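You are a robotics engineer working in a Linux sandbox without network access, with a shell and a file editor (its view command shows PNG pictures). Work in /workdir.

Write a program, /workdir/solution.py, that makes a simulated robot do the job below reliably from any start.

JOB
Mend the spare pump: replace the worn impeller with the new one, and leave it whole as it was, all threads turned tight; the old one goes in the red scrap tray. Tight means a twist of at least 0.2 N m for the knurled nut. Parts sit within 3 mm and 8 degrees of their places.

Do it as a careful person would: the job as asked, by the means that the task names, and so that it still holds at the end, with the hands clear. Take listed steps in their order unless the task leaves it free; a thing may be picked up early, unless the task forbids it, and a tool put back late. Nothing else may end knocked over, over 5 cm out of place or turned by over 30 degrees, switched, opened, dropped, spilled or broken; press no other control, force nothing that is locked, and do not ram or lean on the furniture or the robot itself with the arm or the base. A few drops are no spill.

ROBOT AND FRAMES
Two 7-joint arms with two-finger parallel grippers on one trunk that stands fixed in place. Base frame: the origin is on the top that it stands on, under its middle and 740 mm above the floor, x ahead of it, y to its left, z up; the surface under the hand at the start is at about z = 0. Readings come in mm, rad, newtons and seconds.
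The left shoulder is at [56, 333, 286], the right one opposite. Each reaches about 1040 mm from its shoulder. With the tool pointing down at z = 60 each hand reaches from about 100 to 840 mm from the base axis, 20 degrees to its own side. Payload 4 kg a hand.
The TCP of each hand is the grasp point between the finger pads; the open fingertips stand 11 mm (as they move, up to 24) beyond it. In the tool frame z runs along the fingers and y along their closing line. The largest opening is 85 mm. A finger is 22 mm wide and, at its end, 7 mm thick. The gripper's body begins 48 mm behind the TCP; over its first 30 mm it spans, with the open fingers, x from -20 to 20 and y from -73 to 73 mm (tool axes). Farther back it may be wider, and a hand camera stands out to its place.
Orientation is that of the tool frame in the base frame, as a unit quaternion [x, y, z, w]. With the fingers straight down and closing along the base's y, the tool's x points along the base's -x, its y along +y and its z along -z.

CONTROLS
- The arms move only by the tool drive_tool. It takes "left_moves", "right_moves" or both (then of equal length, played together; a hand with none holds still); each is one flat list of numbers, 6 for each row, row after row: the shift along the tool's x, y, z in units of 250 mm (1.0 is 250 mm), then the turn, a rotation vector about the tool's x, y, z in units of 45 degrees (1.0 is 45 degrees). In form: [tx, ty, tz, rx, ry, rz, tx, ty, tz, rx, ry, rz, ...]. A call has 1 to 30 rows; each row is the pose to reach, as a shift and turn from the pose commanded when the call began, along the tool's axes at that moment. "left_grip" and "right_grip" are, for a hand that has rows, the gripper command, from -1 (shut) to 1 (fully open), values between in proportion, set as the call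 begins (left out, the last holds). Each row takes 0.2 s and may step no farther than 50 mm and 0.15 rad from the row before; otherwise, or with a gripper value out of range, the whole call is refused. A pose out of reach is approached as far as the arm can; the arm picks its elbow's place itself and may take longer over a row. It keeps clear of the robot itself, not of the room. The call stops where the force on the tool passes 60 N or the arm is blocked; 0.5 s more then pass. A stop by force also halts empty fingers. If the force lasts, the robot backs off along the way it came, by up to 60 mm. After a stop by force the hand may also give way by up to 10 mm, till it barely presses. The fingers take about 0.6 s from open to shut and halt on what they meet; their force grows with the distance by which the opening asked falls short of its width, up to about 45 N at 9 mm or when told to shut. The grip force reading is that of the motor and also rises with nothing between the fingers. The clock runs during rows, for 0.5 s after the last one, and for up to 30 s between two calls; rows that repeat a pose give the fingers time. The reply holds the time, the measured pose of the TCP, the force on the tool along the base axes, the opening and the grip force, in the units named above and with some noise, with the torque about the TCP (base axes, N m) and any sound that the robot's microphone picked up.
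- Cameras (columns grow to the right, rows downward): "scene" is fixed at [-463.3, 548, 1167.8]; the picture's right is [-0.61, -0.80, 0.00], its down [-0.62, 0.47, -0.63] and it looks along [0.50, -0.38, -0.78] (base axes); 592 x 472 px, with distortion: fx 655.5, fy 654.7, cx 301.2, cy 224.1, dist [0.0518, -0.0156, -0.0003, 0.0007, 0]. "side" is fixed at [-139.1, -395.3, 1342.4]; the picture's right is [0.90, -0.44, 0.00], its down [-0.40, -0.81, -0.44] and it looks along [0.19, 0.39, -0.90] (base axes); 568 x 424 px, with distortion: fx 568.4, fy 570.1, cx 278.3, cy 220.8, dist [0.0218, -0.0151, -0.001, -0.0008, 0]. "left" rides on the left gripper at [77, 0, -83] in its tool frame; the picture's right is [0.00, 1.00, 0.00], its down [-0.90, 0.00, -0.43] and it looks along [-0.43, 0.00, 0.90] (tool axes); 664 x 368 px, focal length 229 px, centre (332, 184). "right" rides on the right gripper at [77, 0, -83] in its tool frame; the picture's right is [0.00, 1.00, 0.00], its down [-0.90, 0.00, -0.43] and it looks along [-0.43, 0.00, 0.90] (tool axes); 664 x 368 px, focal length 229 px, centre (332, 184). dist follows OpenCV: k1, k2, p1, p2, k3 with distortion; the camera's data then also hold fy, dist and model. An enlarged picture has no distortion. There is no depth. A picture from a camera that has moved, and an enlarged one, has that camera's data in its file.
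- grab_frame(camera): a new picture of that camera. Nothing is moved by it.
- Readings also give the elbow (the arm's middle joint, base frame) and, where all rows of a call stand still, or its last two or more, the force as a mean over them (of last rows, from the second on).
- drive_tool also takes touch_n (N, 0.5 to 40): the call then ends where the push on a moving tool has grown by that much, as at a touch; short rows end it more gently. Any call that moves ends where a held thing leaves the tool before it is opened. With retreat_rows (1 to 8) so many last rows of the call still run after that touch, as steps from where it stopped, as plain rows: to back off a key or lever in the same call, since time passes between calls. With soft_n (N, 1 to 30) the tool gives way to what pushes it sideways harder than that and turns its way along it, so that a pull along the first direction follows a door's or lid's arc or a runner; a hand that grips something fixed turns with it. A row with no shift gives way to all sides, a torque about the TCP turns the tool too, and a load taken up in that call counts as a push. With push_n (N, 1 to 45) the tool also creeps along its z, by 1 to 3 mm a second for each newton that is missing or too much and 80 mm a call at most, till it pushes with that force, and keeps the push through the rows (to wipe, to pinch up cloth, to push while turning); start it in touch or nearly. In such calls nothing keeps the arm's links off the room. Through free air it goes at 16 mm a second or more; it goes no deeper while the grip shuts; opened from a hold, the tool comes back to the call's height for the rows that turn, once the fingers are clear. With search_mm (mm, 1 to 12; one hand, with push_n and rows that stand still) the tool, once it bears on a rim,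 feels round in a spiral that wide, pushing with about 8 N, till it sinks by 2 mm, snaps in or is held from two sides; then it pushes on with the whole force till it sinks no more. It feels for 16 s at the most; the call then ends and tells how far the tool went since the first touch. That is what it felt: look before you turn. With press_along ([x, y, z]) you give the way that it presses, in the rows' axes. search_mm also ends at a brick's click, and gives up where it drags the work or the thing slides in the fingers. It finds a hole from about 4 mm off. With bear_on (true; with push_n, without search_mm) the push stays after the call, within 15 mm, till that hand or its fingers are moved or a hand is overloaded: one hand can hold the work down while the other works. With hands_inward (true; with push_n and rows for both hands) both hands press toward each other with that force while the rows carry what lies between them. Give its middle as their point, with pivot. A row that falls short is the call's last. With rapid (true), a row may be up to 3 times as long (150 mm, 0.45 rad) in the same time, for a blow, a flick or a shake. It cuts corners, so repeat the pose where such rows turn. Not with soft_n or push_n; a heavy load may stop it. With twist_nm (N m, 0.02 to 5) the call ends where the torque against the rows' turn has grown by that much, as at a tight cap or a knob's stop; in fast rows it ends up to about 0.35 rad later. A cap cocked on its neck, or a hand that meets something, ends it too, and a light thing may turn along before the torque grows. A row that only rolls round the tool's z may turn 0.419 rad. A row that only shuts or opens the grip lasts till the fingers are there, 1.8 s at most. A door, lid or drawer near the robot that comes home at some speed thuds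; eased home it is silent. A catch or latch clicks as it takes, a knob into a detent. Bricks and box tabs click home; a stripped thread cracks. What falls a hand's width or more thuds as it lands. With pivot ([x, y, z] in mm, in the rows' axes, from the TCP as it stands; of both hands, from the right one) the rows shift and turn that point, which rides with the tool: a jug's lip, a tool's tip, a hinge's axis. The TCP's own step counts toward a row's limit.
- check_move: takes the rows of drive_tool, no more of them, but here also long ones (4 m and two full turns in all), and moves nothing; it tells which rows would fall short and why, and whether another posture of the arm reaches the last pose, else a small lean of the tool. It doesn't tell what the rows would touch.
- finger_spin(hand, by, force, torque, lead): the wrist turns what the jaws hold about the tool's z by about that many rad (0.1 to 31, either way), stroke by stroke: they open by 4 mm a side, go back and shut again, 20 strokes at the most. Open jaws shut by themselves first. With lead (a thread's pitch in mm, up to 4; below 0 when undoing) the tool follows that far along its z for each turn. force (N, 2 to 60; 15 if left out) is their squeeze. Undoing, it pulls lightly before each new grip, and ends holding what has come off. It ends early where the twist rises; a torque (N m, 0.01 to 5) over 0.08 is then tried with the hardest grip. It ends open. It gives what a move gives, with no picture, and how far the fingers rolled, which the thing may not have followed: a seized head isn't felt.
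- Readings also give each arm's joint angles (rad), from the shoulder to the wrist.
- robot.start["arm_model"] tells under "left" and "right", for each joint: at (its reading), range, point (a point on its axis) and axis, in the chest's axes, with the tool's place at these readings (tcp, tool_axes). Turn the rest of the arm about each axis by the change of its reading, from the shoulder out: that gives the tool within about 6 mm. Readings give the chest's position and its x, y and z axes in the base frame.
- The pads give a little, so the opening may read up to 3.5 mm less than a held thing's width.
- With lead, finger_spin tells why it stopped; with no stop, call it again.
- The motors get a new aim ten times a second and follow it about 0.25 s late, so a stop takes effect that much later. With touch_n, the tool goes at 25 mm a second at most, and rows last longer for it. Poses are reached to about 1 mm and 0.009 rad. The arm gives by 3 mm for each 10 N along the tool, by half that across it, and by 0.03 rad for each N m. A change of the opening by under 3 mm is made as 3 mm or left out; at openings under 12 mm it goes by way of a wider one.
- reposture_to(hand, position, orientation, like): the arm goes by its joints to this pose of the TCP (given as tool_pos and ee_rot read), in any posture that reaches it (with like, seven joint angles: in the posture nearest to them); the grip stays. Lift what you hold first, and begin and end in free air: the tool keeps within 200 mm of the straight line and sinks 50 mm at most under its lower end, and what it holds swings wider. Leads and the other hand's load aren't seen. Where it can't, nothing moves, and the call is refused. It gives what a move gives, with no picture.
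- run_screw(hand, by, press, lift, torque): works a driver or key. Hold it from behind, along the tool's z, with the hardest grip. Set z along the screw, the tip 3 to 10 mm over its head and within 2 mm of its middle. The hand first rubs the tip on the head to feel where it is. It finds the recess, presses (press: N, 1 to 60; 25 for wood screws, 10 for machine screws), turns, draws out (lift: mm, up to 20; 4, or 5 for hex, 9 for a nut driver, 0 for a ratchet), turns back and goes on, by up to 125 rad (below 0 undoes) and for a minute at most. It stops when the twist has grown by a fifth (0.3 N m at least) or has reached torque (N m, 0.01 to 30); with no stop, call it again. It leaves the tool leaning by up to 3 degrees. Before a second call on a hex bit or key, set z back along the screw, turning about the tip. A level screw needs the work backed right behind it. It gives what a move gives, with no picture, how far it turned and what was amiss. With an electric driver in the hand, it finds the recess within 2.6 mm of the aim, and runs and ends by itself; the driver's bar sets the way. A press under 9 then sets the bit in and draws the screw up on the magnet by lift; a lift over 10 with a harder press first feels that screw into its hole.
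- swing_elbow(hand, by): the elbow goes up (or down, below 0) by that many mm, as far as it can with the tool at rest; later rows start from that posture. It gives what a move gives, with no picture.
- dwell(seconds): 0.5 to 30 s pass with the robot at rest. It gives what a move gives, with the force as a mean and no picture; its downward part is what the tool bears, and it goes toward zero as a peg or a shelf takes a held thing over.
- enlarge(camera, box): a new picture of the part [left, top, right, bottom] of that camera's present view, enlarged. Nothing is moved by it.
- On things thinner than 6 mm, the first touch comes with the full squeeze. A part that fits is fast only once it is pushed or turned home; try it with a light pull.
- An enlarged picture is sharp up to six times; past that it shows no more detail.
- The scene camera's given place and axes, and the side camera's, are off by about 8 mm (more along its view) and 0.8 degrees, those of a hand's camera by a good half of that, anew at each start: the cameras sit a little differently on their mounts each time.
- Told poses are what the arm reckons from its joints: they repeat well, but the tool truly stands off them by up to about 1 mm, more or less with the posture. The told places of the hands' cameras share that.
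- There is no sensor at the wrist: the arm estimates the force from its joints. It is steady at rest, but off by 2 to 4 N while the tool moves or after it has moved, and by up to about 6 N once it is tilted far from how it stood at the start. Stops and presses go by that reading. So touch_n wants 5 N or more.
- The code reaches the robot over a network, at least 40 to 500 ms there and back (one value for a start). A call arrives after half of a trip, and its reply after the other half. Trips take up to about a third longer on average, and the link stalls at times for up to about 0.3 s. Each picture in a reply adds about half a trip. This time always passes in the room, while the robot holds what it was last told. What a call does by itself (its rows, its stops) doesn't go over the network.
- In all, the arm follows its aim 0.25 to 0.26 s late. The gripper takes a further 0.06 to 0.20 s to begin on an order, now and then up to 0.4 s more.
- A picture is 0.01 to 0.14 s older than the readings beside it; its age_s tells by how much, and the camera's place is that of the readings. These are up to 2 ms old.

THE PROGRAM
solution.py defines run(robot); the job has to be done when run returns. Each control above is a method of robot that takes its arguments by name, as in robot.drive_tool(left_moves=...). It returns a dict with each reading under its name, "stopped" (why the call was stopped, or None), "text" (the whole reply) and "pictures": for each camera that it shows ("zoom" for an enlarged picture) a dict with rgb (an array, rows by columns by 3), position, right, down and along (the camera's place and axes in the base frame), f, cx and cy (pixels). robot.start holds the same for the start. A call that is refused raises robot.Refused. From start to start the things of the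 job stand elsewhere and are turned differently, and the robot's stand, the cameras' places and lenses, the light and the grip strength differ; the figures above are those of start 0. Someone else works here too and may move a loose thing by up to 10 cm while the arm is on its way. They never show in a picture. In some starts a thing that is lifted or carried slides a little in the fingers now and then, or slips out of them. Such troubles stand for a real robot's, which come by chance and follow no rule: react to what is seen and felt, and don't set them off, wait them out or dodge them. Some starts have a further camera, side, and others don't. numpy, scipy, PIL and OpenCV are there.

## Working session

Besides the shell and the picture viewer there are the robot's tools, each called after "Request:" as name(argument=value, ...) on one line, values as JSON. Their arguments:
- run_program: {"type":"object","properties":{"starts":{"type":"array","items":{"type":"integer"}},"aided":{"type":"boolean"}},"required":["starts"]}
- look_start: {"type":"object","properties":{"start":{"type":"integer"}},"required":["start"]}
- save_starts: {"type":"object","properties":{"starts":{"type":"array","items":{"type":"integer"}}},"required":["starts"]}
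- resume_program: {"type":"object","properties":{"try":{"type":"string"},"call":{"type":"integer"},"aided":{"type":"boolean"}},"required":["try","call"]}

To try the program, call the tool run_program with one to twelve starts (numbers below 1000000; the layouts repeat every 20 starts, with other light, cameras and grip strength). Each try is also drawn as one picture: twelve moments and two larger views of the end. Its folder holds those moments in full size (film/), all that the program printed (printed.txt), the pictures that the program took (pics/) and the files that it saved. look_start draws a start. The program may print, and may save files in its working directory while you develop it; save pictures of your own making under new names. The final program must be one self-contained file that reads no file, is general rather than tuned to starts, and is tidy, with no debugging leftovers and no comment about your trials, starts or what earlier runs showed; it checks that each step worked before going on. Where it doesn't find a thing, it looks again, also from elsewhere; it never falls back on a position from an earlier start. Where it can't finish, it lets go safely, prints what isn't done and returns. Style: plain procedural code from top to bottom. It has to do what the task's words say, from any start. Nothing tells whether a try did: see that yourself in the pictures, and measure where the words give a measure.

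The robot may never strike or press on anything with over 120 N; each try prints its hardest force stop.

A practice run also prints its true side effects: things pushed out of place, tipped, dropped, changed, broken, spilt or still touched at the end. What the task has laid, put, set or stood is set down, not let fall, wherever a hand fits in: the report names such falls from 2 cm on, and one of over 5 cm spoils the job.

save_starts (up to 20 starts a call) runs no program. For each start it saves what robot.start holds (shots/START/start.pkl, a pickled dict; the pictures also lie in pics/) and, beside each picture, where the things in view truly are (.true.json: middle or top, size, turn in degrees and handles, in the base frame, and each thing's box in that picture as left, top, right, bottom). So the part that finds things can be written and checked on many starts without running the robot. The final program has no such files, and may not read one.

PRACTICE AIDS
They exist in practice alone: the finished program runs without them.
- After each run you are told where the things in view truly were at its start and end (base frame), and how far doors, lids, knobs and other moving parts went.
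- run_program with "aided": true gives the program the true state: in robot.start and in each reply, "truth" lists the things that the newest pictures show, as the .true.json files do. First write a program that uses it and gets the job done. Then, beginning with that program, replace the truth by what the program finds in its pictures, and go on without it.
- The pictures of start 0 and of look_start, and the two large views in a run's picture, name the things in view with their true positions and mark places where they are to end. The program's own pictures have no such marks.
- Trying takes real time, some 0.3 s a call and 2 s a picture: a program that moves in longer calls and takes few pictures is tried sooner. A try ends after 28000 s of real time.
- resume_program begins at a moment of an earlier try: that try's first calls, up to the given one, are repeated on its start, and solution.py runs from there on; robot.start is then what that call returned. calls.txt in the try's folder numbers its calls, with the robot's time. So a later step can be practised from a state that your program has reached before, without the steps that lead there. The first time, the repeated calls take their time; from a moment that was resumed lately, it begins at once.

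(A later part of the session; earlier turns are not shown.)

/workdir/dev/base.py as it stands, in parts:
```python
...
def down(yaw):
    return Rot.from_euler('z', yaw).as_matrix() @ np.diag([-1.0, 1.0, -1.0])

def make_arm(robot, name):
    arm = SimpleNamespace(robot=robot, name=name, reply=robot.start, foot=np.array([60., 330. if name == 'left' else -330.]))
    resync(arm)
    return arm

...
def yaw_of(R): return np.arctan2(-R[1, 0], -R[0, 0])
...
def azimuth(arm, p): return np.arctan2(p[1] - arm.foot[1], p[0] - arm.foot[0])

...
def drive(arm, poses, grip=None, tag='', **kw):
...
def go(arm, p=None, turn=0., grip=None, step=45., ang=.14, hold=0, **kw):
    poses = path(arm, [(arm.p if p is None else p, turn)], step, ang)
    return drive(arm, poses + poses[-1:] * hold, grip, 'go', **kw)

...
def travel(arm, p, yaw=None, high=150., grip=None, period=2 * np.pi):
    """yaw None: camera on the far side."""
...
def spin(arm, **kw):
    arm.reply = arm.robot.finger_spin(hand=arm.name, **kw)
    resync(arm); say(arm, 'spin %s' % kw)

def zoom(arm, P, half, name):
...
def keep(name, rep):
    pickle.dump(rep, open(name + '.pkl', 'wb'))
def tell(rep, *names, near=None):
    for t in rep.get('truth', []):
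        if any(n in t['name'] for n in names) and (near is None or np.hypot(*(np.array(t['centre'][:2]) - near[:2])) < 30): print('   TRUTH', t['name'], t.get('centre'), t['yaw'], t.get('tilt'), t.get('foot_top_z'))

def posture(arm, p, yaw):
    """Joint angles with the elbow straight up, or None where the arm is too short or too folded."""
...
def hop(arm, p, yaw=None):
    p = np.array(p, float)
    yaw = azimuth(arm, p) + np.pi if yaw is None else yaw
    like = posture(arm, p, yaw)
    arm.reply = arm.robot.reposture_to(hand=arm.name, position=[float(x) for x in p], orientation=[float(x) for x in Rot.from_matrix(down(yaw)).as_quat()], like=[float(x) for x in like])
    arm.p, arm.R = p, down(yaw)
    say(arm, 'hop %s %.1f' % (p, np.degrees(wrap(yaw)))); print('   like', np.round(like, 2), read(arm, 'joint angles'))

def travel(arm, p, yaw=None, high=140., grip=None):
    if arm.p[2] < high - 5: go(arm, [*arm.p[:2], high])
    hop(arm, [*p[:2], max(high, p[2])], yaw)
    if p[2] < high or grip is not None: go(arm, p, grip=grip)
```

```bash
cd /workdir; grep -v like runs/010_start10/printed.txt | cut -c1-135 | sed -n 7,22p
```

```text
go [199. 274.  39.] t 572.6 [198.5 273.5  39.3] yaw -102.9 tilt [-0.  -0.2] F [1.5, -0.7, -0.3] Tz -0.12 w 15.6 j3/7 -0.024 -0.012  
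go [199. 274. 140.] t 573.9 [198.8 273.7 140.1] yaw -103.0 tilt [-0.1 -0.1] F [1.4, -1.2, -2.9] Tz -0.12 w 15.6 j3/7 -0.033 -0.014  
   TRUTH new impeller [199.0, 274.0, 114.0] 133.0 0 [101.0, 127.0]
hop [210.  50. 140.] -146.0 t 577.1 [210.7  49.8 140.1] yaw -145.8 tilt [-0.3  0. ] F [1.1, 0.5, -1.2] Tz 0.04 w 15.6 j3/7 0.002 -0.585
   TRUTH new impeller [211.0, 50.0, 114.0] 90.0 0 [101.0, 127.0]
go [210.  50. 102.] t 578.2 [210.2  50.2 101.9] yaw -145.8 tilt [-0.3 -0.1] F [1.7, -0.3, 0.2] Tz 0.0 w 15.6 j3/7 0.0 -0.585  
go [210.  50.  68.] t 582.4 [210.6  50.2  71.5] yaw -145.8 tilt [-0.2 -0.1] F [1.3, -1.1, 2.0] Tz 0.2 w 15.6 j3/7 0.0 -0.586 stopped in
   TRUTH new impeller [210.0, 50.0, 45.0] 90.0 0 [32.0, 58.0]
go [210.  50. 102.] t 584.1 [209.5  50.  102.3] yaw -145.8 tilt [ 0.4 -0. ] F [2.3, -1.0, -2.2] Tz -0.01 w 15.6 j3/7 0.007 -0.604  
go [210.6  50.  102. ] t 584.9 [209.5  50.  101.9] yaw -145.8 tilt [ 0.4 -0. ] F [2.4, -1.0, -2.2] Tz -0.01 w 15.6 j3/7 0.007 -0.602  
go [210.6  50.   68. ] t 589.0 [209.9  50.2  71.6] yaw -145.8 tilt [ 0.4 -0. ] F [2.7, -0.9, 1.6] Tz 0.11 w 15.6 j3/7 0.007 -0.602 stop
   TRUTH new impeller [210.0, 50.0, 45.0] 90.0 0 [32.0, 58.0]
go [210.6  50.  102. ] t 590.7 [210.8  49.5 102.3] yaw -145.8 tilt [-0.2 -0.1] F [1.9, -0.5, -1.2] Tz -0.05 w 15.6 j3/7 -0.005 -0.588  
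go [210.  51. 102.] t 591.5 [210.   50.2 101.6] yaw -145.8 tilt [-0.2 -0.1] F [2.2, -0.7, -0.5] Tz -0.07 w 15.6 j3/7 -0.005 -0.59  
go [210.  51.  68.] t 595.6 [209.9  50.2  71.6] yaw -145.8 tilt [-0.2 -0.1] F [0.9, -1.1, 1.7] Tz 0.05 w 15.6 j3/7 -0.005 -0.59 stopped
   TRUTH new impeller [210.0, 51.0, 45.0] 90.0 0 [32.0, 58.0]
```

```bash
cd /workdir; cat dev/base.py > solution.py; cat >> solution.py <<'E'

def run(robot):
    R = make_arm(robot, 'right')
    C = np.array([210., 50.])
    go(R, grip=30); go(R, [*C, 140])
    zoom(R, [*C, 50], 70, 'new_in')
    Y = np.radians(-150)
    travel(R, [200, -90, 31], Y, grip=45); go(R, grip=0)
    travel(R, [*C, 90], Y)
    go(R, [*C, 70], touch_n=6, step=2); go(R, grip=40)
    travel(R, [330, -80, 43], Y, grip=55); go(R, grip=0)
    travel(R, [*C, 115], Y, high=160)
    tell(zoom(R, [*C, 80], 110, 'cover_held'), 'cover')
    go(R, [*C, 80], touch_n=6, step=2)
    tell(zoom(R, [*C, 60], 110, 'cover_held'), 'cover', 'plate')
    go(R, grip=50)
    for spot, P, off in (([329, 150], [237, 3.2], [0, 0]), ([329, 200], [237, 96.8], [1.5, 0])):
        travel(R, [*spot, 29], grip=45); go(R, grip=0)
        P = np.array(P) + off
        travel(R, [*P, 140]); go(R, turn=2.4)
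        go(R, [*P, 102])
        go(R, [*P, 80], touch_n=6, step=2)
        tell(zoom(R, R.p - [0, 0, 14], 40, 'n'), 'nut', near=P)
        for k in range(10):
            go(R, grip=0)
            poses = [(R.p - [0, 0, 0.8 * i / 13], down(yaw_of(R.R) - 5.0 * i / 13)) for i in range(1, 14)]
            ok = drive(R, poses, tag='do%d' % k, twist_nm=0.3)
            tell(zoom(R, R.p - [0, 0, 14], 40, 'n%d' % k), 'nut', near=P)
            if not ok: return
            go(R, grip=36)
            go(R, turn=5.0)
E
```

```text
(no output)
```

Request:
resume_program(try="010_start10", call=228, aided=true)

```text
start 10: the program ran to its end; ended at 661 s after 35 calls; force stops 0; side effects: pump nut0 is still touched; picture: runs/011_start10/film.png
truly, at the start (base frame, mm): new impeller middle [199.0, 274.0, 13.0], turned 133.0 degrees; wear plate middle [210.0, 50.0, 53.0], turned -90.0 degrees; pump cover middle [200.0, 50.0, 66.0], turned -90.0 degrees; knurled nut middle [237.0, 3.0, 63.0], turned -90.0 degrees; knurled nut middle [237.0, 97.0, 63.0], turned -90.0 degrees; knurled nut middle [156.0, 50.0, 63.0], turned -90.0 degrees; worn impeller middle [210.0, 50.0, 45.0], turned -90.0 degrees; red scrap tray top [190.0, -220.0, 4.0], turned -90.0 degrees; parts box middle [560.0, 490.0, 58.0], turned -85.0 degrees; leaflet middle [499.0, 160.0, 133.0], turned -90.0 degrees; scrap tray middle [190.0, -220.0, 15.0], turned -90.0 degrees
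truly, at the end (base frame, mm): new impeller middle [210.0, 50.0, 45.0], turned 90.0 degrees; wear plate middle [210.0, 50.0, 53.0], turned -90.0 degrees; pump cover middle [200.0, 50.0, 66.0], turned -90.0 degrees; knurled nut middle [237.0, 3.0, 69.0], turned -2.0 degrees; knurled nut middle [329.0, 200.0, 8.0], turned 93.0 degrees; knurled nut middle [269.0, 181.0, 8.0], turned -77.0 degrees; worn impeller middle [190.0, -221.0, 17.0], turned -105.0 degrees; red scrap tray top [190.0, -220.0, 4.0], turned -90.0 degrees; scrap tray middle [190.0, -220.0, 15.0], turned -90.0 degrees; leaflet middle [499.0, 160.0, 133.0], turned -90.0 degrees; parts box middle [560.0, 490.0, 58.0], turned -85.0 degrees
5.6] yaw -150.2 tilt [0. 0.] F [1.0, -1.8, 0.2] Tz -0.03 w 35.1 j3/7 -0.003 -0.674  
   TRUTH pump cover [200.0, 50.0, 92.0] -90.0 2 [71.0, 113.0]
go [210.  50.  80.] t 640.9 [210.   50.5  89.2] yaw -150.2 tilt [0. 0.] F [0.5, -1.5, -0.4] Tz 0.1 w 34.8 j3/7 -0.005 -0.674 stopped in row 17 (right hand): the force on the tool changed by as mu 
   TRUTH wear plate [210.0, 50.0, 53.0] -90.0 0 [44.0, 62.0]
   TRUTH pump cover [200.0, 50.0, 67.0] -90.0 0 [48.0, 85.0]
go [210.   50.5  89.2] t 642.2 [210.   50.6  89.2] yaw -150.2 tilt [0. 0.] F [0.6, -1.4, 0.3] Tz 0.11 w 50.0 j3/7 -0.003 -0.674  
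go [210.   50.5 140. ] t 643.2 [209.9  49.6 140.7] yaw -150.2 tilt [0.1 0.1] F [2.1, -0.4, 0.3] Tz 0.01 w 50.0 j3/7 -0.009 -0.675  
hop [329. 150. 140.] -119.3 t 646.0 [328.9 149.3 139.7] yaw -119.5 tilt [0. 0.] F [1.0, -1.5, 0.2] Tz 0.09 w 50.0 j3/7 -0.031 -0.019  
   like [ 1.06  0.72  0.    1.37  0.    1.06 -0.  ] [ 1.04   0.717 -0.031  1.367  0.023  1.059 -0.019]
go [329. 150.  29.] t 647.2 [329.2 150.2  29. ] yaw -119.0 tilt [0. 0.] F [0.7, -1.4, 0.7] Tz -0.06 w 45.2 j3/7 -0.033 -0.021  
go [329. 150.  29.] t 648.5 [329.1 150.   28.5] yaw -119.3 tilt [0. 0.] F [0.9, -1.2, 0.2] Tz -0.09 w 26.0 j3/7 -0.031 -0.024  
go [329. 150. 140.] t 649.7 [328.8 149.7 140.7] yaw -119.3 tilt [0. 0.] F [0.9, -1.5, -2.6] Tz 0.0 w 26.0 j3/7 -0.019 -0.009  
hop [237.    3.2 140. ] -118.0 t 652.1 [237.    3.4 140. ] yaw -118.2 tilt [0. 0.] F [1.8, -0.8, 0.4] Tz 0.05 w 26.0 j3/7 -0.052 -0.031  
   like [1.08 0.39 0.   1.99 0.   0.77 0.  ] [ 1.04   0.389 -0.052  1.984  0.03   0.768 -0.031]
go [237.    3.2 140. ] t 654.6 [237.2   3.3 140.1] yaw 19.6 tilt [ 0.1 -0.1] F [2.7, -1.0, -0.1] Tz 0.16 w 26.0 j3/7 -1.656 1.267  
go [237.    3.2 102. ] t 655.4 [237.1   3.5 101.2] yaw 19.5 tilt [ 0.2 -0.2] F [2.5, -2.1, 0.6] Tz -0.01 w 26.0 j3/7 -1.59 1.225  
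go [237.    3.2  80. ] t 657.7 [236.8   3.1  90.6] yaw 19.5 tilt [ 0.  -0.2] F [3.1, -1.5, 1.8] Tz -0.08 w 26.0 j3/7 -1.566 1.216 stopped in row 8 (right hand): the force on the tool changed by as muc 
   TRUTH knurled nut [237.0, 3.0, 69.0] 53.0 0 [62.0, 77.0]
go [236.8   3.1  90.6] t 658.8 [236.8   3.   90.6] yaw 19.5 tilt [0.1 0.1] F [2.6, -0.8, 1.6] Tz -0.12 w 26.0 j3/7 -1.567 1.213  
do0 [236.8   3.1  89.8] t 660.6 [236.7   2.7  90.3] yaw -35.5 tilt [-0.   0.4] F [2.8, 0.0, 0.9] Tz 0.08 w 26.0 j3/7 -1.021 0.606 stopped in row 3 (right hand): the torque grew by the amount asked; th 
   TRUTH knurled nut [237.0, 3.0, 69.0] -2.0 0 [62.0, 77.0]
```

```bash
cd /workdir; grep -e TRUTH -e stopped -e "^do" runs/011_start10/printed.txt | sed 's/tilt \[[^]]*\]//; s/j3.7 [^ ]* [^ ]*//' | cut -c1-175 | head -24
```

```text
go [210.  50.  70.] t 624.9 [209.5  49.6  74. ] yaw -150.1  F [0.8, -1.7, 1.0] Tz 0.03 w 25.6  stopped in row 10 (right hand): the force on the tool changed by as mu 
   TRUTH pump cover [200.0, 50.0, 92.0] -90.0 2 [71.0, 113.0]
go [210.  50.  80.] t 640.9 [210.   50.5  89.2] yaw -150.2  F [0.5, -1.5, -0.4] Tz 0.1 w 34.8  stopped in row 17 (right hand): the force on the tool changed by as mu 
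   TRUTH wear plate [210.0, 50.0, 53.0] -90.0 0 [44.0, 62.0]
   TRUTH pump cover [200.0, 50.0, 67.0] -90.0 0 [48.0, 85.0]
go [237.    3.2  80. ] t 657.7 [236.8   3.1  90.6] yaw 19.5  F [3.1, -1.5, 1.8] Tz -0.08 w 26.0  stopped in row 8 (right hand): the force on the tool changed by as muc 
   TRUTH knurled nut [237.0, 3.0, 69.0] 53.0 0 [62.0, 77.0]
do0 [236.8   3.1  89.8] t 660.6 [236.7   2.7  90.3] yaw -35.5  F [2.8, 0.0, 0.9] Tz 0.08 w 26.0  stopped in row 3 (right hand): the torque grew by the amount asked; th 
   TRUTH knurled nut [237.0, 3.0, 69.0] -2.0 0 [62.0, 77.0]
```

```bash
cd /workdir; cat dev/base.py > solution.py; cat >> solution.py <<'E'

def run(robot):
    R = make_arm(robot, 'right')
    P = np.array([237, 3.2])
    go(R, grip=36); go(R, turn=0.96)
    for k in range(10):
        go(R, grip=0)
        poses = [(R.p - [0, 0, 0.8 * i / 13], down(yaw_of(R.R) - 5.0 * i / 13)) for i in range(1, 14)]
        y0 = yaw_of(R.R)
        ok = drive(R, poses, tag='do%d' % k, twist_nm=0.55)
        tell(zoom(R, R.p - [0, 0, 14], 40, 'n%d' % k), 'nut', near=P)
        if not ok: break
        go(R, grip=36)
        go(R, turn=5.0)
    for k in range(14):
        drive(R, [(R.p, down(yaw_of(R.R) - 0.03))] * 3, tag='inch')
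        tell(R.reply, 'nut', near=P)
    print(R.reply['text'][-300:])
E
```

```text
(no output)
```

Request:
resume_program(try="011_start10", call=263, aided=true)

```text
start 10: the program ran to its end; ended at 767 s after 54 calls; force stops 0; side effects: pump nut0 is still touched; picture: runs/012_start10/film.png
truly, at the start (base frame, mm): new impeller middle [199.0, 274.0, 13.0], turned 133.0 degrees; wear plate middle [210.0, 50.0, 53.0], turned -90.0 degrees; pump cover middle [200.0, 50.0, 66.0], turned -90.0 degrees; knurled nut middle [237.0, 3.0, 63.0], turned -90.0 degrees; knurled nut middle [237.0, 97.0, 63.0], turned -90.0 degrees; knurled nut middle [156.0, 50.0, 63.0], turned -90.0 degrees; worn impeller middle [210.0, 50.0, 45.0], turned -90.0 degrees; red scrap tray top [190.0, -220.0, 4.0], turned -90.0 degrees; parts box middle [560.0, 490.0, 58.0], turned -85.0 degrees; leaflet middle [499.0, 160.0, 133.0], turned -90.0 degrees; scrap tray middle [190.0, -220.0, 15.0], turned -90.0 degrees
truly, at the end (base frame, mm): new impeller middle [210.0, 50.0, 45.0], turned 90.0 degrees; wear plate middle [210.0, 50.0, 53.0], turned -90.0 degrees; pump cover middle [200.0, 50.0, 66.0], turned -90.0 degrees; knurled nut middle [237.0, 3.0, 63.0], turned 15.0 degrees; knurled nut middle [329.0, 200.0, 8.0], turned 93.0 degrees; knurled nut middle [269.0, 181.0, 8.0], turned -77.0 degrees; worn impeller middle [190.0, -221.0, 17.0], turned -105.0 degrees; red scrap tray top [190.0, -220.0, 4.0], turned -90.0 degrees; scrap tray middle [190.0, -220.0, 15.0], turned -90.0 degrees; leaflet middle [499.0, 160.0, 133.0], turned -90.0 degrees; parts box middle [560.0, 490.0, 58.0], turned -85.0 degrees
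 TRUTH knurled nut [237.0, 3.0, 63.0] 17.0 0 [56.0, 71.0]
inch [236.7   3.   84. ] t 754.0 [236.9   3.2  83.9] yaw -126.1 tilt [-0.   0.3] F [1.7, -1.2, 1.4] Tz 0.4 w 25.6 j3/7 0.084 -0.061  
   TRUTH knurled nut [237.0, 3.0, 63.0] 17.0 0 [56.0, 71.0]
inch [236.7   3.   84. ] t 755.3 [236.9   3.1  83.9] yaw -127.9 tilt [0.  0.3] F [1.9, -0.9, 0.5] Tz 0.36 w 26.0 j3/7 0.091 -0.084  
   TRUTH knurled nut [237.0, 3.0, 63.0] 16.0 0 [56.0, 71.0]
inch [236.7   3.   84. ] t 756.5 [236.9   3.1  83.9] yaw -129.8 tilt [0.  0.3] F [2.2, -1.1, 0.4] Tz 0.1 w 26.0 j3/7 0.099 -0.108  
   TRUTH knurled nut [237.0, 3.0, 63.0] 16.0 0 [56.0, 71.0]
inch [236.7   3.   84. ] t 757.8 [237.    3.2  83.8] yaw -131.3 tilt [-0.3 -0.1] F [2.1, -1.3, -0.1] Tz 0.14 w 26.0 j3/7 0.106 -0.127  
   TRUTH knurled nut [237.0, 3.0, 63.0] 16.0 0 [56.0, 71.0]
inch [236.7   3.   84. ] t 759.0 [237.    3.2  83.8] yaw -133.1 tilt [-0.3  0. ] F [1.9, -1.7, 0.3] Tz 0.05 w 26.0 j3/7 0.115 -0.152  
   TRUTH knurled nut [237.0, 3.0, 63.0] 16.0 0 [56.0, 71.0]
inch [236.7   3.   84. ] t 760.3 [237.1   3.2  83.8] yaw -135.0 tilt [-0.4  0.1] F [1.2, -1.8, 0.8] Tz -0.04 w 26.0 j3/7 0.122 -0.175  
   TRUTH knurled nut [237.0, 3.0, 63.0] 16.0 0 [56.0, 71.0]
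inch [236.7   3.   84. ] t 761.5 [237.1   3.2  83.8] yaw -136.6 tilt [-0.4  0.1] F [1.4, -2.2, 0.1] Tz 0.03 w 26.0 j3/7 0.129 -0.195  
   TRUTH knurled nut [237.0, 3.0, 63.0] 16.0 0 [56.0, 71.0]
inch [236.7   3.   84. ] t 762.8 [237.    3.2  83.7] yaw -138.5 tilt [-0.1  0.1] F [1.0, -2.6, 0.6] Tz -0.05 w 26.0 j3/7 0.141 -0.225  
   TRUTH knurled nut [237.0, 3.0, 63.0] 16.0 0 [56.0, 71.0]
inch [236.7   3.   84. ] t 764.0 [237.1   3.2  83.7] yaw -140.1 tilt [-0.1  0.1] F [1.4, -2.2, 1.0] Tz -0.1 w 26.0 j3/7 0.148 -0.246  
   TRUTH knurled nut [237.0, 3.0, 63.0] 15.0 0 [56.0, 71.0]
inch [236.7   3.   84. ] t 765.2 [237.1   3.2  83.7] yaw -141.9 tilt [-0.2  0.2] F [1.1, -2.1, 0.9] Tz 0.1 w 25.6 j3/7 0.155 -0.271  
   TRUTH knurled nut [237.0, 3.0, 63.0] 15.0 0 [56.0, 71.0]
inch [236.7   3.   84. ] t 766.5 [237.2   3.2  83.7] yaw -143.6 tilt [-0.2  0.2] F [1.8, -1.9, 0.8] Tz 0.11 w 25.6 j3/7 0.164 -0.295  
   TRUTH knurled nut [237.0, 3.0, 63.0] 15.0 0 [56.0, 71.0]
.6
right_gripper_force: 41.4
right_joint angles: [1.197, 0.501, 0.164, 2.056, -0.15, 0.593, -0.295]
right_elbow: [139.2, -143.0, 654.0]
right joints allow a turn about the tool's z of: [3.491, -4.712]
chest position: [-0.4, -0.0, 286.0]
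chest axes: [[1.0, 0.0, 0.0], [0.0, 1.0, 0.0], [0.0, 0.0, 1.0]]
```

```bash
cd /workdir; grep -e TRUTH -e stopped -e "^do" -e inch runs/012_start10/printed.txt | sed 's/tilt \[[^]]*\]//; s/j3.7 [^ ]* [^ ]*//; s/TRUTH knurled nut//' | cut -c1-165 | head -50
```

```text
do0 [236.8   2.8  89.6] t 670.2 [237.1   3.2  89.3] yaw 93.4  F [1.2, -1.3, 0.1] Tz 0.05 w 25.3   
    [237.0, 3.0, 68.0] 76.0 0 [61.0, 76.0]
do1 [236.8   2.8  88.8] t 681.5 [236.9   3.   88.4] yaw 92.8  F [2.0, -1.8, 0.4] Tz -0.14 w 26.0   
    [237.0, 3.0, 68.0] 148.0 0 [60.0, 75.0]
do2 [236.8   2.8  88. ] t 692.7 [236.8   2.9  88.2] yaw 93.0  F [1.8, -2.4, 0.2] Tz -0.04 w 25.6   
    [237.0, 3.0, 67.0] -136.0 0 [59.0, 74.0]
do3 [236.8   2.8  87.2] t 703.7 [236.8   2.8  87.8] yaw 93.3  F [1.7, -1.3, 0.4] Tz 0.0 w 25.6   
    [237.0, 3.0, 66.0] -63.0 0 [59.0, 74.0]
do4 [236.8   2.8  86.4] t 717.1 [236.8   3.1  86.8] yaw 93.1  F [1.4, -2.4, 0.6] Tz -0.1 w 25.6   
    [237.0, 3.0, 65.0] 12.0 0 [58.0, 73.0]
do5 [236.8   2.8  85.6] t 728.2 [236.9   3.4  85.5] yaw 92.9  F [1.1, -1.2, 0.8] Tz -0.01 w 25.6   
    [237.0, 3.0, 64.0] 84.0 0 [57.0, 72.0]
do6 [236.8   2.8  84.8] t 739.3 [236.9   3.4  84.4] yaw 93.2  F [2.5, -0.4, 0.7] Tz -0.13 w 26.0   
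    [237.0, 3.0, 64.0] 158.0 0 [56.0, 71.0]
do7 [236.8   2.8  84. ] t 748.8 [236.7   3.   84. ] yaw -119.8  F [1.1, -1.1, 0.4] Tz -0.07 w 25.3  stopped in row 7 (right hand): the torque grew by the amount aske
    [237.0, 3.0, 63.0] 18.0 0 [56.0, 71.0]
inch [236.7   3.   84. ] t 750.3 [236.8   3.2  84. ] yaw -120.9  F [2.1, -1.1, 0.9] Tz 0.57 w 25.6   
    [237.0, 3.0, 63.0] 18.0 0 [56.0, 71.0]
inch [236.7   3.   84. ] t 751.5 [236.9   3.2  84. ] yaw -122.5  F [2.1, -0.7, 1.4] Tz 0.57 w 25.6   
    [237.0, 3.0, 63.0] 17.0 0 [56.0, 71.0]
inch [236.7   3.   84. ] t 752.8 [236.9   3.2  84. ] yaw -124.1  F [2.4, -0.7, 0.2] Tz 0.41 w 25.6   
    [237.0, 3.0, 63.0] 17.0 0 [56.0, 71.0]
inch [236.7   3.   84. ] t 754.0 [236.9   3.2  83.9] yaw -126.1  F [1.7, -1.2, 1.4] Tz 0.4 w 25.6   
    [237.0, 3.0, 63.0] 17.0 0 [56.0, 71.0]
inch [236.7   3.   84. ] t 755.3 [236.9   3.1  83.9] yaw -127.9  F [1.9, -0.9, 0.5] Tz 0.36 w 26.0   
    [237.0, 3.0, 63.0] 16.0 0 [56.0, 71.0]
inch [236.7   3.   84. ] t 756.5 [236.9   3.1  83.9] yaw -129.8  F [2.2, -1.1, 0.4] Tz 0.1 w 26.0   
    [237.0, 3.0, 63.0] 16.0 0 [56.0, 71.0]
inch [236.7   3.   84. ] t 757.8 [237.    3.2  83.8] yaw -131.3  F [2.1, -1.3, -0.1] Tz 0.14 w 26.0   
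    [237.0, 3.0, 63.0] 16.0 0 [56.0, 71.0]
inch [236.7   3.   84. ] t 759.0 [237.    3.2  83.8] yaw -133.1  F [1.9, -1.7, 0.3] Tz 0.05 w 26.0   
    [237.0, 3.0, 63.0] 16.0 0 [56.0, 71.0]
inch [236.7   3.   84. ] t 760.3 [237.1   3.2  83.8] yaw -135.0  F [1.2, -1.8, 0.8] Tz -0.04 w 26.0   
    [237.0, 3.0, 63.0] 16.0 0 [56.0, 71.0]
inch [236.7   3.   84. ] t 761.5 [237.1   3.2  83.8] yaw -136.6  F [1.4, -2.2, 0.1] Tz 0.03 w 26.0   
    [237.0, 3.0, 63.0] 16.0 0 [56.0, 71.0]
inch [236.7   3.   84. ] t 762.8 [237.    3.2  83.7] yaw -138.5  F [1.0, -2.6, 0.6] Tz -0.05 w 26.0   
    [237.0, 3.0, 63.0] 16.0 0 [56.0, 71.0]
inch [236.7   3.   84. ] t 764.0 [237.1   3.2  83.7] yaw -140.1  F [1.4, -2.2, 1.0] Tz -0.1 w 26.0   
    [237.0, 3.0, 63.0] 15.0 0 [56.0, 71.0]
inch [236.7   3.   84. ] t 765.2 [237.1   3.2  83.7] yaw -141.9  F [1.1, -2.1, 0.9] Tz 0.1 w 25.6   
    [237.0, 3.0, 63.0] 15.0 0 [56.0, 71.0]
inch [236.7   3.   84. ] t 766.5 [237.2   3.2  83.7] yaw -143.6  F [1.8, -1.9, 0.8] Tz 0.11 w 25.6   
    [237.0, 3.0, 63.0] 15.0 0 [56.0, 71.0]
```

```bash
cd /workdir; cat dev/base.py > solution.py; cat >> solution.py <<'E'

def run(robot):
    R = make_arm(robot, 'right')
    go(R, grip=38)
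    travel(R, [329, 200, 29], grip=45); go(R, grip=0)
    P = np.array([237, 96.8])
    travel(R, [*P, 140]); go(R, turn=2.4)
    for off in ([1.0, 0], [0, 1.5], [-2.0, 0], [2, -2]):
        go(R, [*(P + off), 102])
        go(R, [*(P + off), 80], touch_n=6, step=2)
        tell(zoom(R, R.p - [0, 0, 14], 40, 'n'), 'nut', near=P)
        if off[1] != -2: go(R, [*(P + off), 102])
    go(R, hold=2, push_n=8, search_mm=4)
    tell(zoom(R, R.p - [0, 0, 14], 40, 'n'), 'nut', near=P)
    for k in range(7):
        poses = [(R.p - [0, 0, 0.8 * i / 13], down(yaw_of(R.R) - 5.0 * i / 13)) for i in range(1, 14)]
        ok = drive(R, poses, tag='do%d' % k, twist_nm=0.55)
        if k == 0: tell(zoom(R, R.p - [0, 0, 14], 40, 'n%d' % k), 'nut', near=P)
        if not ok: break
        go(R, grip=36)
        go(R, turn=5.0 if k < 6 else 3.5)
        if k < 6: go(R, grip=0)
    spin(R, by=12, lead=1.0, torque=0.35, force=15)
    print(R.reply['text'][-300:])
    tell(zoom(R, R.p - [0, 0, 14], 40, 'n'), 'nut', near=P)
    spin(R, by=3, lead=1.0, torque=0.35, force=15)
    tell(zoom(R, R.p - [0, 0, 14], 40, 'n'), 'nut', near=P)
    spin(R, by=3, lead=1.0, torque=2.0, force=15)
    tell(zoom(R, R.p - [0, 0, 14], 40, 'n'), 'nut', near=P)
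E
```

```text
(no output)
```

Request:
resume_program(try="012_start10", call=317, aided=true)

```text
start 10: the program ran to its end; ended at 942 s after 59 calls; force stops 0; side effects: none; picture: runs/013_start10/film.png
truly, at the start (base frame, mm): new impeller middle [199.0, 274.0, 13.0], turned 133.0 degrees; wear plate middle [210.0, 50.0, 53.0], turned -90.0 degrees; pump cover middle [200.0, 50.0, 66.0], turned -90.0 degrees; knurled nut middle [237.0, 3.0, 63.0], turned -90.0 degrees; knurled nut middle [237.0, 97.0, 63.0], turned -90.0 degrees; knurled nut middle [156.0, 50.0, 63.0], turned -90.0 degrees; worn impeller middle [210.0, 50.0, 45.0], turned -90.0 degrees; red scrap tray top [190.0, -220.0, 4.0], turned -90.0 degrees; parts box middle [560.0, 490.0, 58.0], turned -85.0 degrees; leaflet middle [499.0, 160.0, 133.0], turned -90.0 degrees; scrap tray middle [190.0, -220.0, 15.0], turned -90.0 degrees
truly, at the end (base frame, mm): new impeller middle [210.0, 50.0, 45.0], turned 90.0 degrees; wear plate middle [210.0, 50.0, 53.0], turned -90.0 degrees; pump cover middle [200.0, 50.0, 66.0], turned -90.0 degrees; knurled nut middle [237.0, 3.0, 63.0], turned 16.0 degrees; knurled nut middle [237.0, 97.0, 63.0], turned -160.0 degrees; knurled nut middle [269.0, 181.0, 8.0], turned -77.0 degrees; worn impeller middle [190.0, -221.0, 17.0], turned -105.0 degrees; red scrap tray top [190.0, -220.0, 4.0], turned -90.0 degrees; leaflet middle [499.0, 160.0, 133.0], turned -90.0 degrees; scrap tray middle [190.0, -220.0, 15.0], turned -90.0 degrees; parts box middle [560.0, 490.0, 58.0], turned -85.0 degrees
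.5  80.8] yaw 97.0 tilt [-0.1 -0.3] F [1.7, -0.8, 0.3] Tz 0.03 w 36.5 j3/7 0.923 -1.939  
go [235.8  96.2  86. ] t 872.7 [235.1  96.9  80.8] yaw 23.8 tilt [-0.3 -0.2] F [0.2, -1.4, -0.8] Tz -0.07 w 36.5 j3/7 -1.093 1.574  
go [235.8  96.2  86. ] t 873.8 [235.5  96.1  80.8] yaw 23.5 tilt [-0.4 -0.3] F [2.3, -2.6, 0.8] Tz 0.01 w 25.6 j3/7 -1.089 1.574  
do5 [235.8  96.2  85.2] t 878.2 [237.   95.2  79.9] yaw 97.0 tilt [-0.2 -0.2] F [5.4, -3.8, -0.6] Tz -0.09 w 25.6 j3/7 0.981 -1.899  
go [235.8  96.2  85.2] t 879.7 [237.   95.4  80. ] yaw 96.8 tilt [-0.2 -0.2] F [1.5, -0.7, -0.7] Tz -0.12 w 35.9 j3/7 0.979 -1.902  
go [235.8  96.2  85.2] t 884.2 [234.8  96.6  80.4] yaw 23.8 tilt [-0.6 -0.3] F [3.1, -0.5, -0.6] Tz -0.08 w 35.9 j3/7 -1.122 1.56  
go [235.8  96.2  85.2] t 885.2 [235.1  95.8  80.1] yaw 23.7 tilt [-0.6 -0.5] F [3.3, -2.5, 0.2] Tz -0.05 w 25.6 j3/7 -1.119 1.56  
do6 [235.8  96.2  84.4] t 889.7 [237.1  94.4  79.4] yaw 96.6 tilt [-0.1 -0.2] F [3.6, -5.1, 0.0] Tz 0.02 w 25.6 j3/7 1.121 -1.819  
go [235.8  96.2  84.4] t 891.6 [237.2  94.5  79.5] yaw 96.3 tilt [-0.1 -0.3] F [2.0, 0.3, 0.0] Tz 0.02 w 35.9 j3/7 1.119 -1.826  
go [235.8  96.2  84.4] t 894.8 [235.   96.8  79.1] yaw -62.1 tilt [-0.2 -0.1] F [0.3, 0.3, 0.2] Tz 0.08 w 35.9 j3/7 -1.018 0.117  
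spin {'by': 12, 'lead': 1.0, 'torque': 0.35, 'force': 15} t 912.9 [237.3  96.3  79.3] yaw 162.1 tilt [-0.5 -0.2] F [1.8, -0.7, -0.4] Tz 0.02 w 38.8 j3/7 -0.323 -1.733 the twist at the wrist rose to the torque asked for {'fingers rolled': '2.897', 'strokes': '3'}
ight_joint angles: [0.956, 0.675, -0.323, 1.754, 0.281, 0.764, -1.733]
right_elbow: [215.0, -118.9, 615.2]
chest position: [-0.4, -0.0, 286.0]
chest axes: [[1.0, 0.0, 0.0], [0.0, 1.0, 0.0], [0.0, 0.0, 1.0]]
fingers rolled: 2.897
strokes: 3
stopped: the twist at the wrist rose to the torque asked for
   TRUTH knurled nut [237.0, 97.0, 63.0] -153.0 0 [56.0, 71.0]
spin {'by': 3, 'lead': 1.0, 'torque': 0.35, 'force': 15} t 924.7 [237.1  96.4  79.3] yaw 158.2 tilt [-0.5 -0. ] F [2.1, -0.9, -1.3] Tz -0.03 w 38.0 j3/7 -0.295 -1.777 the twist at the wrist rose to the torque asked for {'fingers rolled': '0.017', 'strokes': '2'}
   TRUTH knurled nut [237.0, 97.0, 63.0] -156.0 0 [56.0, 71.0]
spin {'by': 3, 'lead': 1.0, 'torque': 2.0, 'force': 15} t 942.0 [236.8  96.4  79.5] yaw 106.1 tilt [-0.2 -0. ] F [0.7, 0.9, 1.0] Tz 0.04 w 37.6 j3/7 0.272 -2.246  {'fingers rolled': '3.002', 'strokes': '3'}
   TRUTH knurled nut [237.0, 97.0, 63.0] -160.0 0 [56.0, 71.0]
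```

```bash
cd /workdir; grep -e TRUTH -e stopped -e "^do" -e spin runs/013_start10/printed.txt | sed 's/tilt \[[^]]*\]//; s/j3.7 [^ ]* [^ ]*//; s/TRUTH knurled nut//' | cut -c1-265 | head -24
```

```text
go [238.   96.8  80. ] t 783.1 [237.4  96.9  96.4] yaw 24.8  F [1.1, -1.9, -1.2] Tz -0.18 w 26.0  stopped in row 6 (right hand): the force on the tool changed by as muc 
    [238.0, 97.0, 75.0] -125.0 1 [67.0, 82.0]
go [237.   98.3  80. ] t 786.7 [237.1  97.9  96.9] yaw 24.8  F [1.2, -1.7, 1.5] Tz 0.17 w 26.0  stopped in row 5 (right hand): the force on the tool changed by as muc 
    [237.0, 98.0, 75.0] -125.0 1 [68.0, 83.0]
go [235.   96.8  80. ] t 790.7 [236.5  96.4  91. ] yaw 24.7  F [4.3, -2.2, 2.5] Tz 0.19 w 26.0  stopped in row 7 (right hand): the force on the tool changed by as muc 
    [237.0, 97.0, 69.0] -125.0 0 [62.0, 77.0]
go [239.   94.8  80. ] t 795.1 [236.7  96.2  91.2] yaw 25.1  F [-0.6, 0.6, 0.5] Tz 0.03 w 26.0  stopped in row 8 (right hand): the force on the tool changed by as muc 
    [237.0, 97.0, 69.0] -125.0 0 [62.0, 77.0]
    [237.0, 97.0, 69.0] -127.0 0 [62.0, 77.0]
do0 [235.8  96.2  89.2] t 817.2 [237.1  96.2  88.6] yaw 97.2  F [1.2, -2.2, 11.4] Tz 0.09 w 26.0   
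    [237.0, 97.0, 69.0] -52.0 0 [61.0, 76.0]
do1 [235.8  96.2  88.4] t 829.6 [237.1  94.3  82.9] yaw 96.6  F [4.4, -5.1, -0.6] Tz 0.04 w 24.9   
do2 [235.8  96.2  87.6] t 841.8 [237.1  95.1  82.4] yaw 96.8  F [4.3, -6.2, -0.2] Tz 0.09 w 25.6   
do3 [235.8  96.2  86.8] t 853.9 [237.2  94.3  81.3] yaw 96.5  F [3.3, -7.2, -0.1] Tz 0.11 w 25.3   
do4 [235.8  96.2  86. ] t 866.7 [237.3  94.2  80.6] yaw 97.0  F [4.7, -6.3, 0.5] Tz 0.06 w 25.6   
do5 [235.8  96.2  85.2] t 878.2 [237.   95.2  79.9] yaw 97.0  F [5.4, -3.8, -0.6] Tz -0.09 w 25.6   
do6 [235.8  96.2  84.4] t 889.7 [237.1  94.4  79.4] yaw 96.6  F [3.6, -5.1, 0.0] Tz 0.02 w 25.6   
spin {'by': 12, 'lead': 1.0, 'torque': 0.35, 'force': 15} t 912.9 [237.3  96.3  79.3] yaw 162.1  F [1.8, -0.7, -0.4] Tz 0.02 w 38.8  the twist at the wrist rose to the torque asked for {'fingers rolled': '2.897', 'strokes': '3'}
stopped: the twist at the wrist rose to the torque asked for
    [237.0, 97.0, 63.0] -153.0 0 [56.0, 71.0]
spin {'by': 3, 'lead': 1.0, 'torque': 0.35, 'force': 15} t 924.7 [237.1  96.4  79.3] yaw 158.2  F [2.1, -0.9, -1.3] Tz -0.03 w 38.0  the twist at the wrist rose to the torque asked for {'fingers rolled': '0.017', 'strokes': '2'}
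    [237.0, 97.0, 63.0] -156.0 0 [56.0, 71.0]
spin {'by': 3, 'lead': 1.0, 'torque': 2.0, 'force': 15} t 942.0 [236.8  96.4  79.5] yaw 106.1  F [0.7, 0.9, 1.0] Tz 0.04 w 37.6   {'fingers rolled': '3.002', 'strokes': '3'}
    [237.0, 97.0, 63.0] -160.0 0 [56.0, 71.0]
```

```bash
cd /workdir
python3 -c "
import pickle,numpy as np
from scipy.spatial.transform import Rotation as Rot
for i in range(0,20,3):
    s=pickle.load(open(f'shots/{i}/start.pkl','rb'))
    for h in ('left','right'):
        c=s['pictures'][h]; R=Rot.from_quat(s[h+'_ee_rot']).as_matrix()
        print(i,h,(R.T@(c['position']-s[h+'_tool_pos'])).round(1),(R.T@c['along']).round(3),c['f'],c['cx'],c['cy'],c['rgb'].shape,c.get('dist'))
"
cat dev/base.py > solution.py; cat >> solution.py <<'E'

def run(robot):
    L = make_arm(robot, 'left'); R = make_arm(robot, 'right')
    T = {t['name']: t for t in robot.start['truth']}
    C = np.array(T['wear plate']['centre'][:2])
    for A in (L, R):
        s = np.sign(A.foot[1])
        try: go(A, [360, np.clip(s * A.p[1], 150, 450) * s, 400])
        except Trouble: pass
        hop(A, [185, s * 547, 450])
    for A in (L, R):
        s = np.sign(A.foot[1])
        keep('park_' + A.name, robot.grab_frame(camera=A.name))
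        hop(A, [330, s * 220, 380], np.pi)
        keep('survey_' + A.name, robot.enlarge(camera=A.name, box=[0, 0, 664, 368]))
        keep('survey2_' + A.name, robot.enlarge(camera=A.name, box=[132, 0, 532, 222]))
        k = 0
        for z, turns, shift in ((200, (-2.1, 0, 2.1), 0), (125, (2.4, 0.8, -0.8, -2.4), 0)):
            for t in turns:
                P = [*C, z]
                yaw = azimuth(A, P) + np.pi + t
                if posture(A, P, yaw) is None: print('no posture', A.name, z, t); continue
                try: hop(A, P, yaw)
                except robot.Refused as e: print('refused', A.name, z, t, e); continue
                zoom(A, [*C, 66], 85 if z > 150 else 115, 'cal_%s_%d' % (A.name, k)); k += 1
        go(A, [*A.p[:2], 330])
        hop(A, [185, s * 547, 450])
E
```

```text
0 left [ 75.9  -0.  -83.8] [-0.432  0.001  0.902] 229.1 332.0 184.0 (368, 664, 3) None
0 right [ 76.9  -0.1 -82. ] [-0.431 -0.     0.902] 229.1 332.0 184.0 (368, 664, 3) None
3 left [ 76.3  -0.9 -83.6] [-0.432  0.001  0.902] 229.1 332.0 184.0 (368, 664, 3) None
3 right [ 77.1   0.  -81.5] [-0.431  0.001  0.902] 229.1 332.0 184.0 (368, 664, 3) None
6 left [ 76.1  -1.1 -83.8] [-0.431  0.002  0.902] 229.1 332.0 184.0 (368, 664, 3) None
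6 right [ 76.9   0.  -81.4] [-0.431  0.001  0.902] 229.1 332.0 184.0 (368, 664, 3) None
9 left [ 76.7   0.8 -83.6] [-0.43  -0.     0.903] 229.1 332.0 184.0 (368, 664, 3) None
9 right [ 76.6  -0.2 -81.4] [-0.43  -0.     0.903] 229.1 332.0 184.0 (368, 664, 3) None
12 left [ 77.8   0.6 -83.4] [-0.431  0.001  0.903] 229.1 332.0 184.0 (368, 664, 3) None
12 right [ 77.4   0.  -81.1] [-0.431 -0.     0.902] 229.1 332.0 184.0 (368, 664, 3) None
15 left [ 76.1  -0.5 -83.7] [-0.431 -0.     0.902] 229.1 332.0 184.0 (368, 664, 3) None
15 right [ 77.3   0.  -81.6] [-0.432 -0.001  0.902] 229.1 332.0 184.0 (368, 664, 3) None
18 left [ 76.5  -0.7 -83.8] [-0.43   0.     0.903] 229.1 332.0 184.0 (368, 664, 3) None
18 right [ 77.1   0.1 -81.7] [-0.43  -0.     0.903] 229.1 332.0 184.0 (368, 664, 3) None
```

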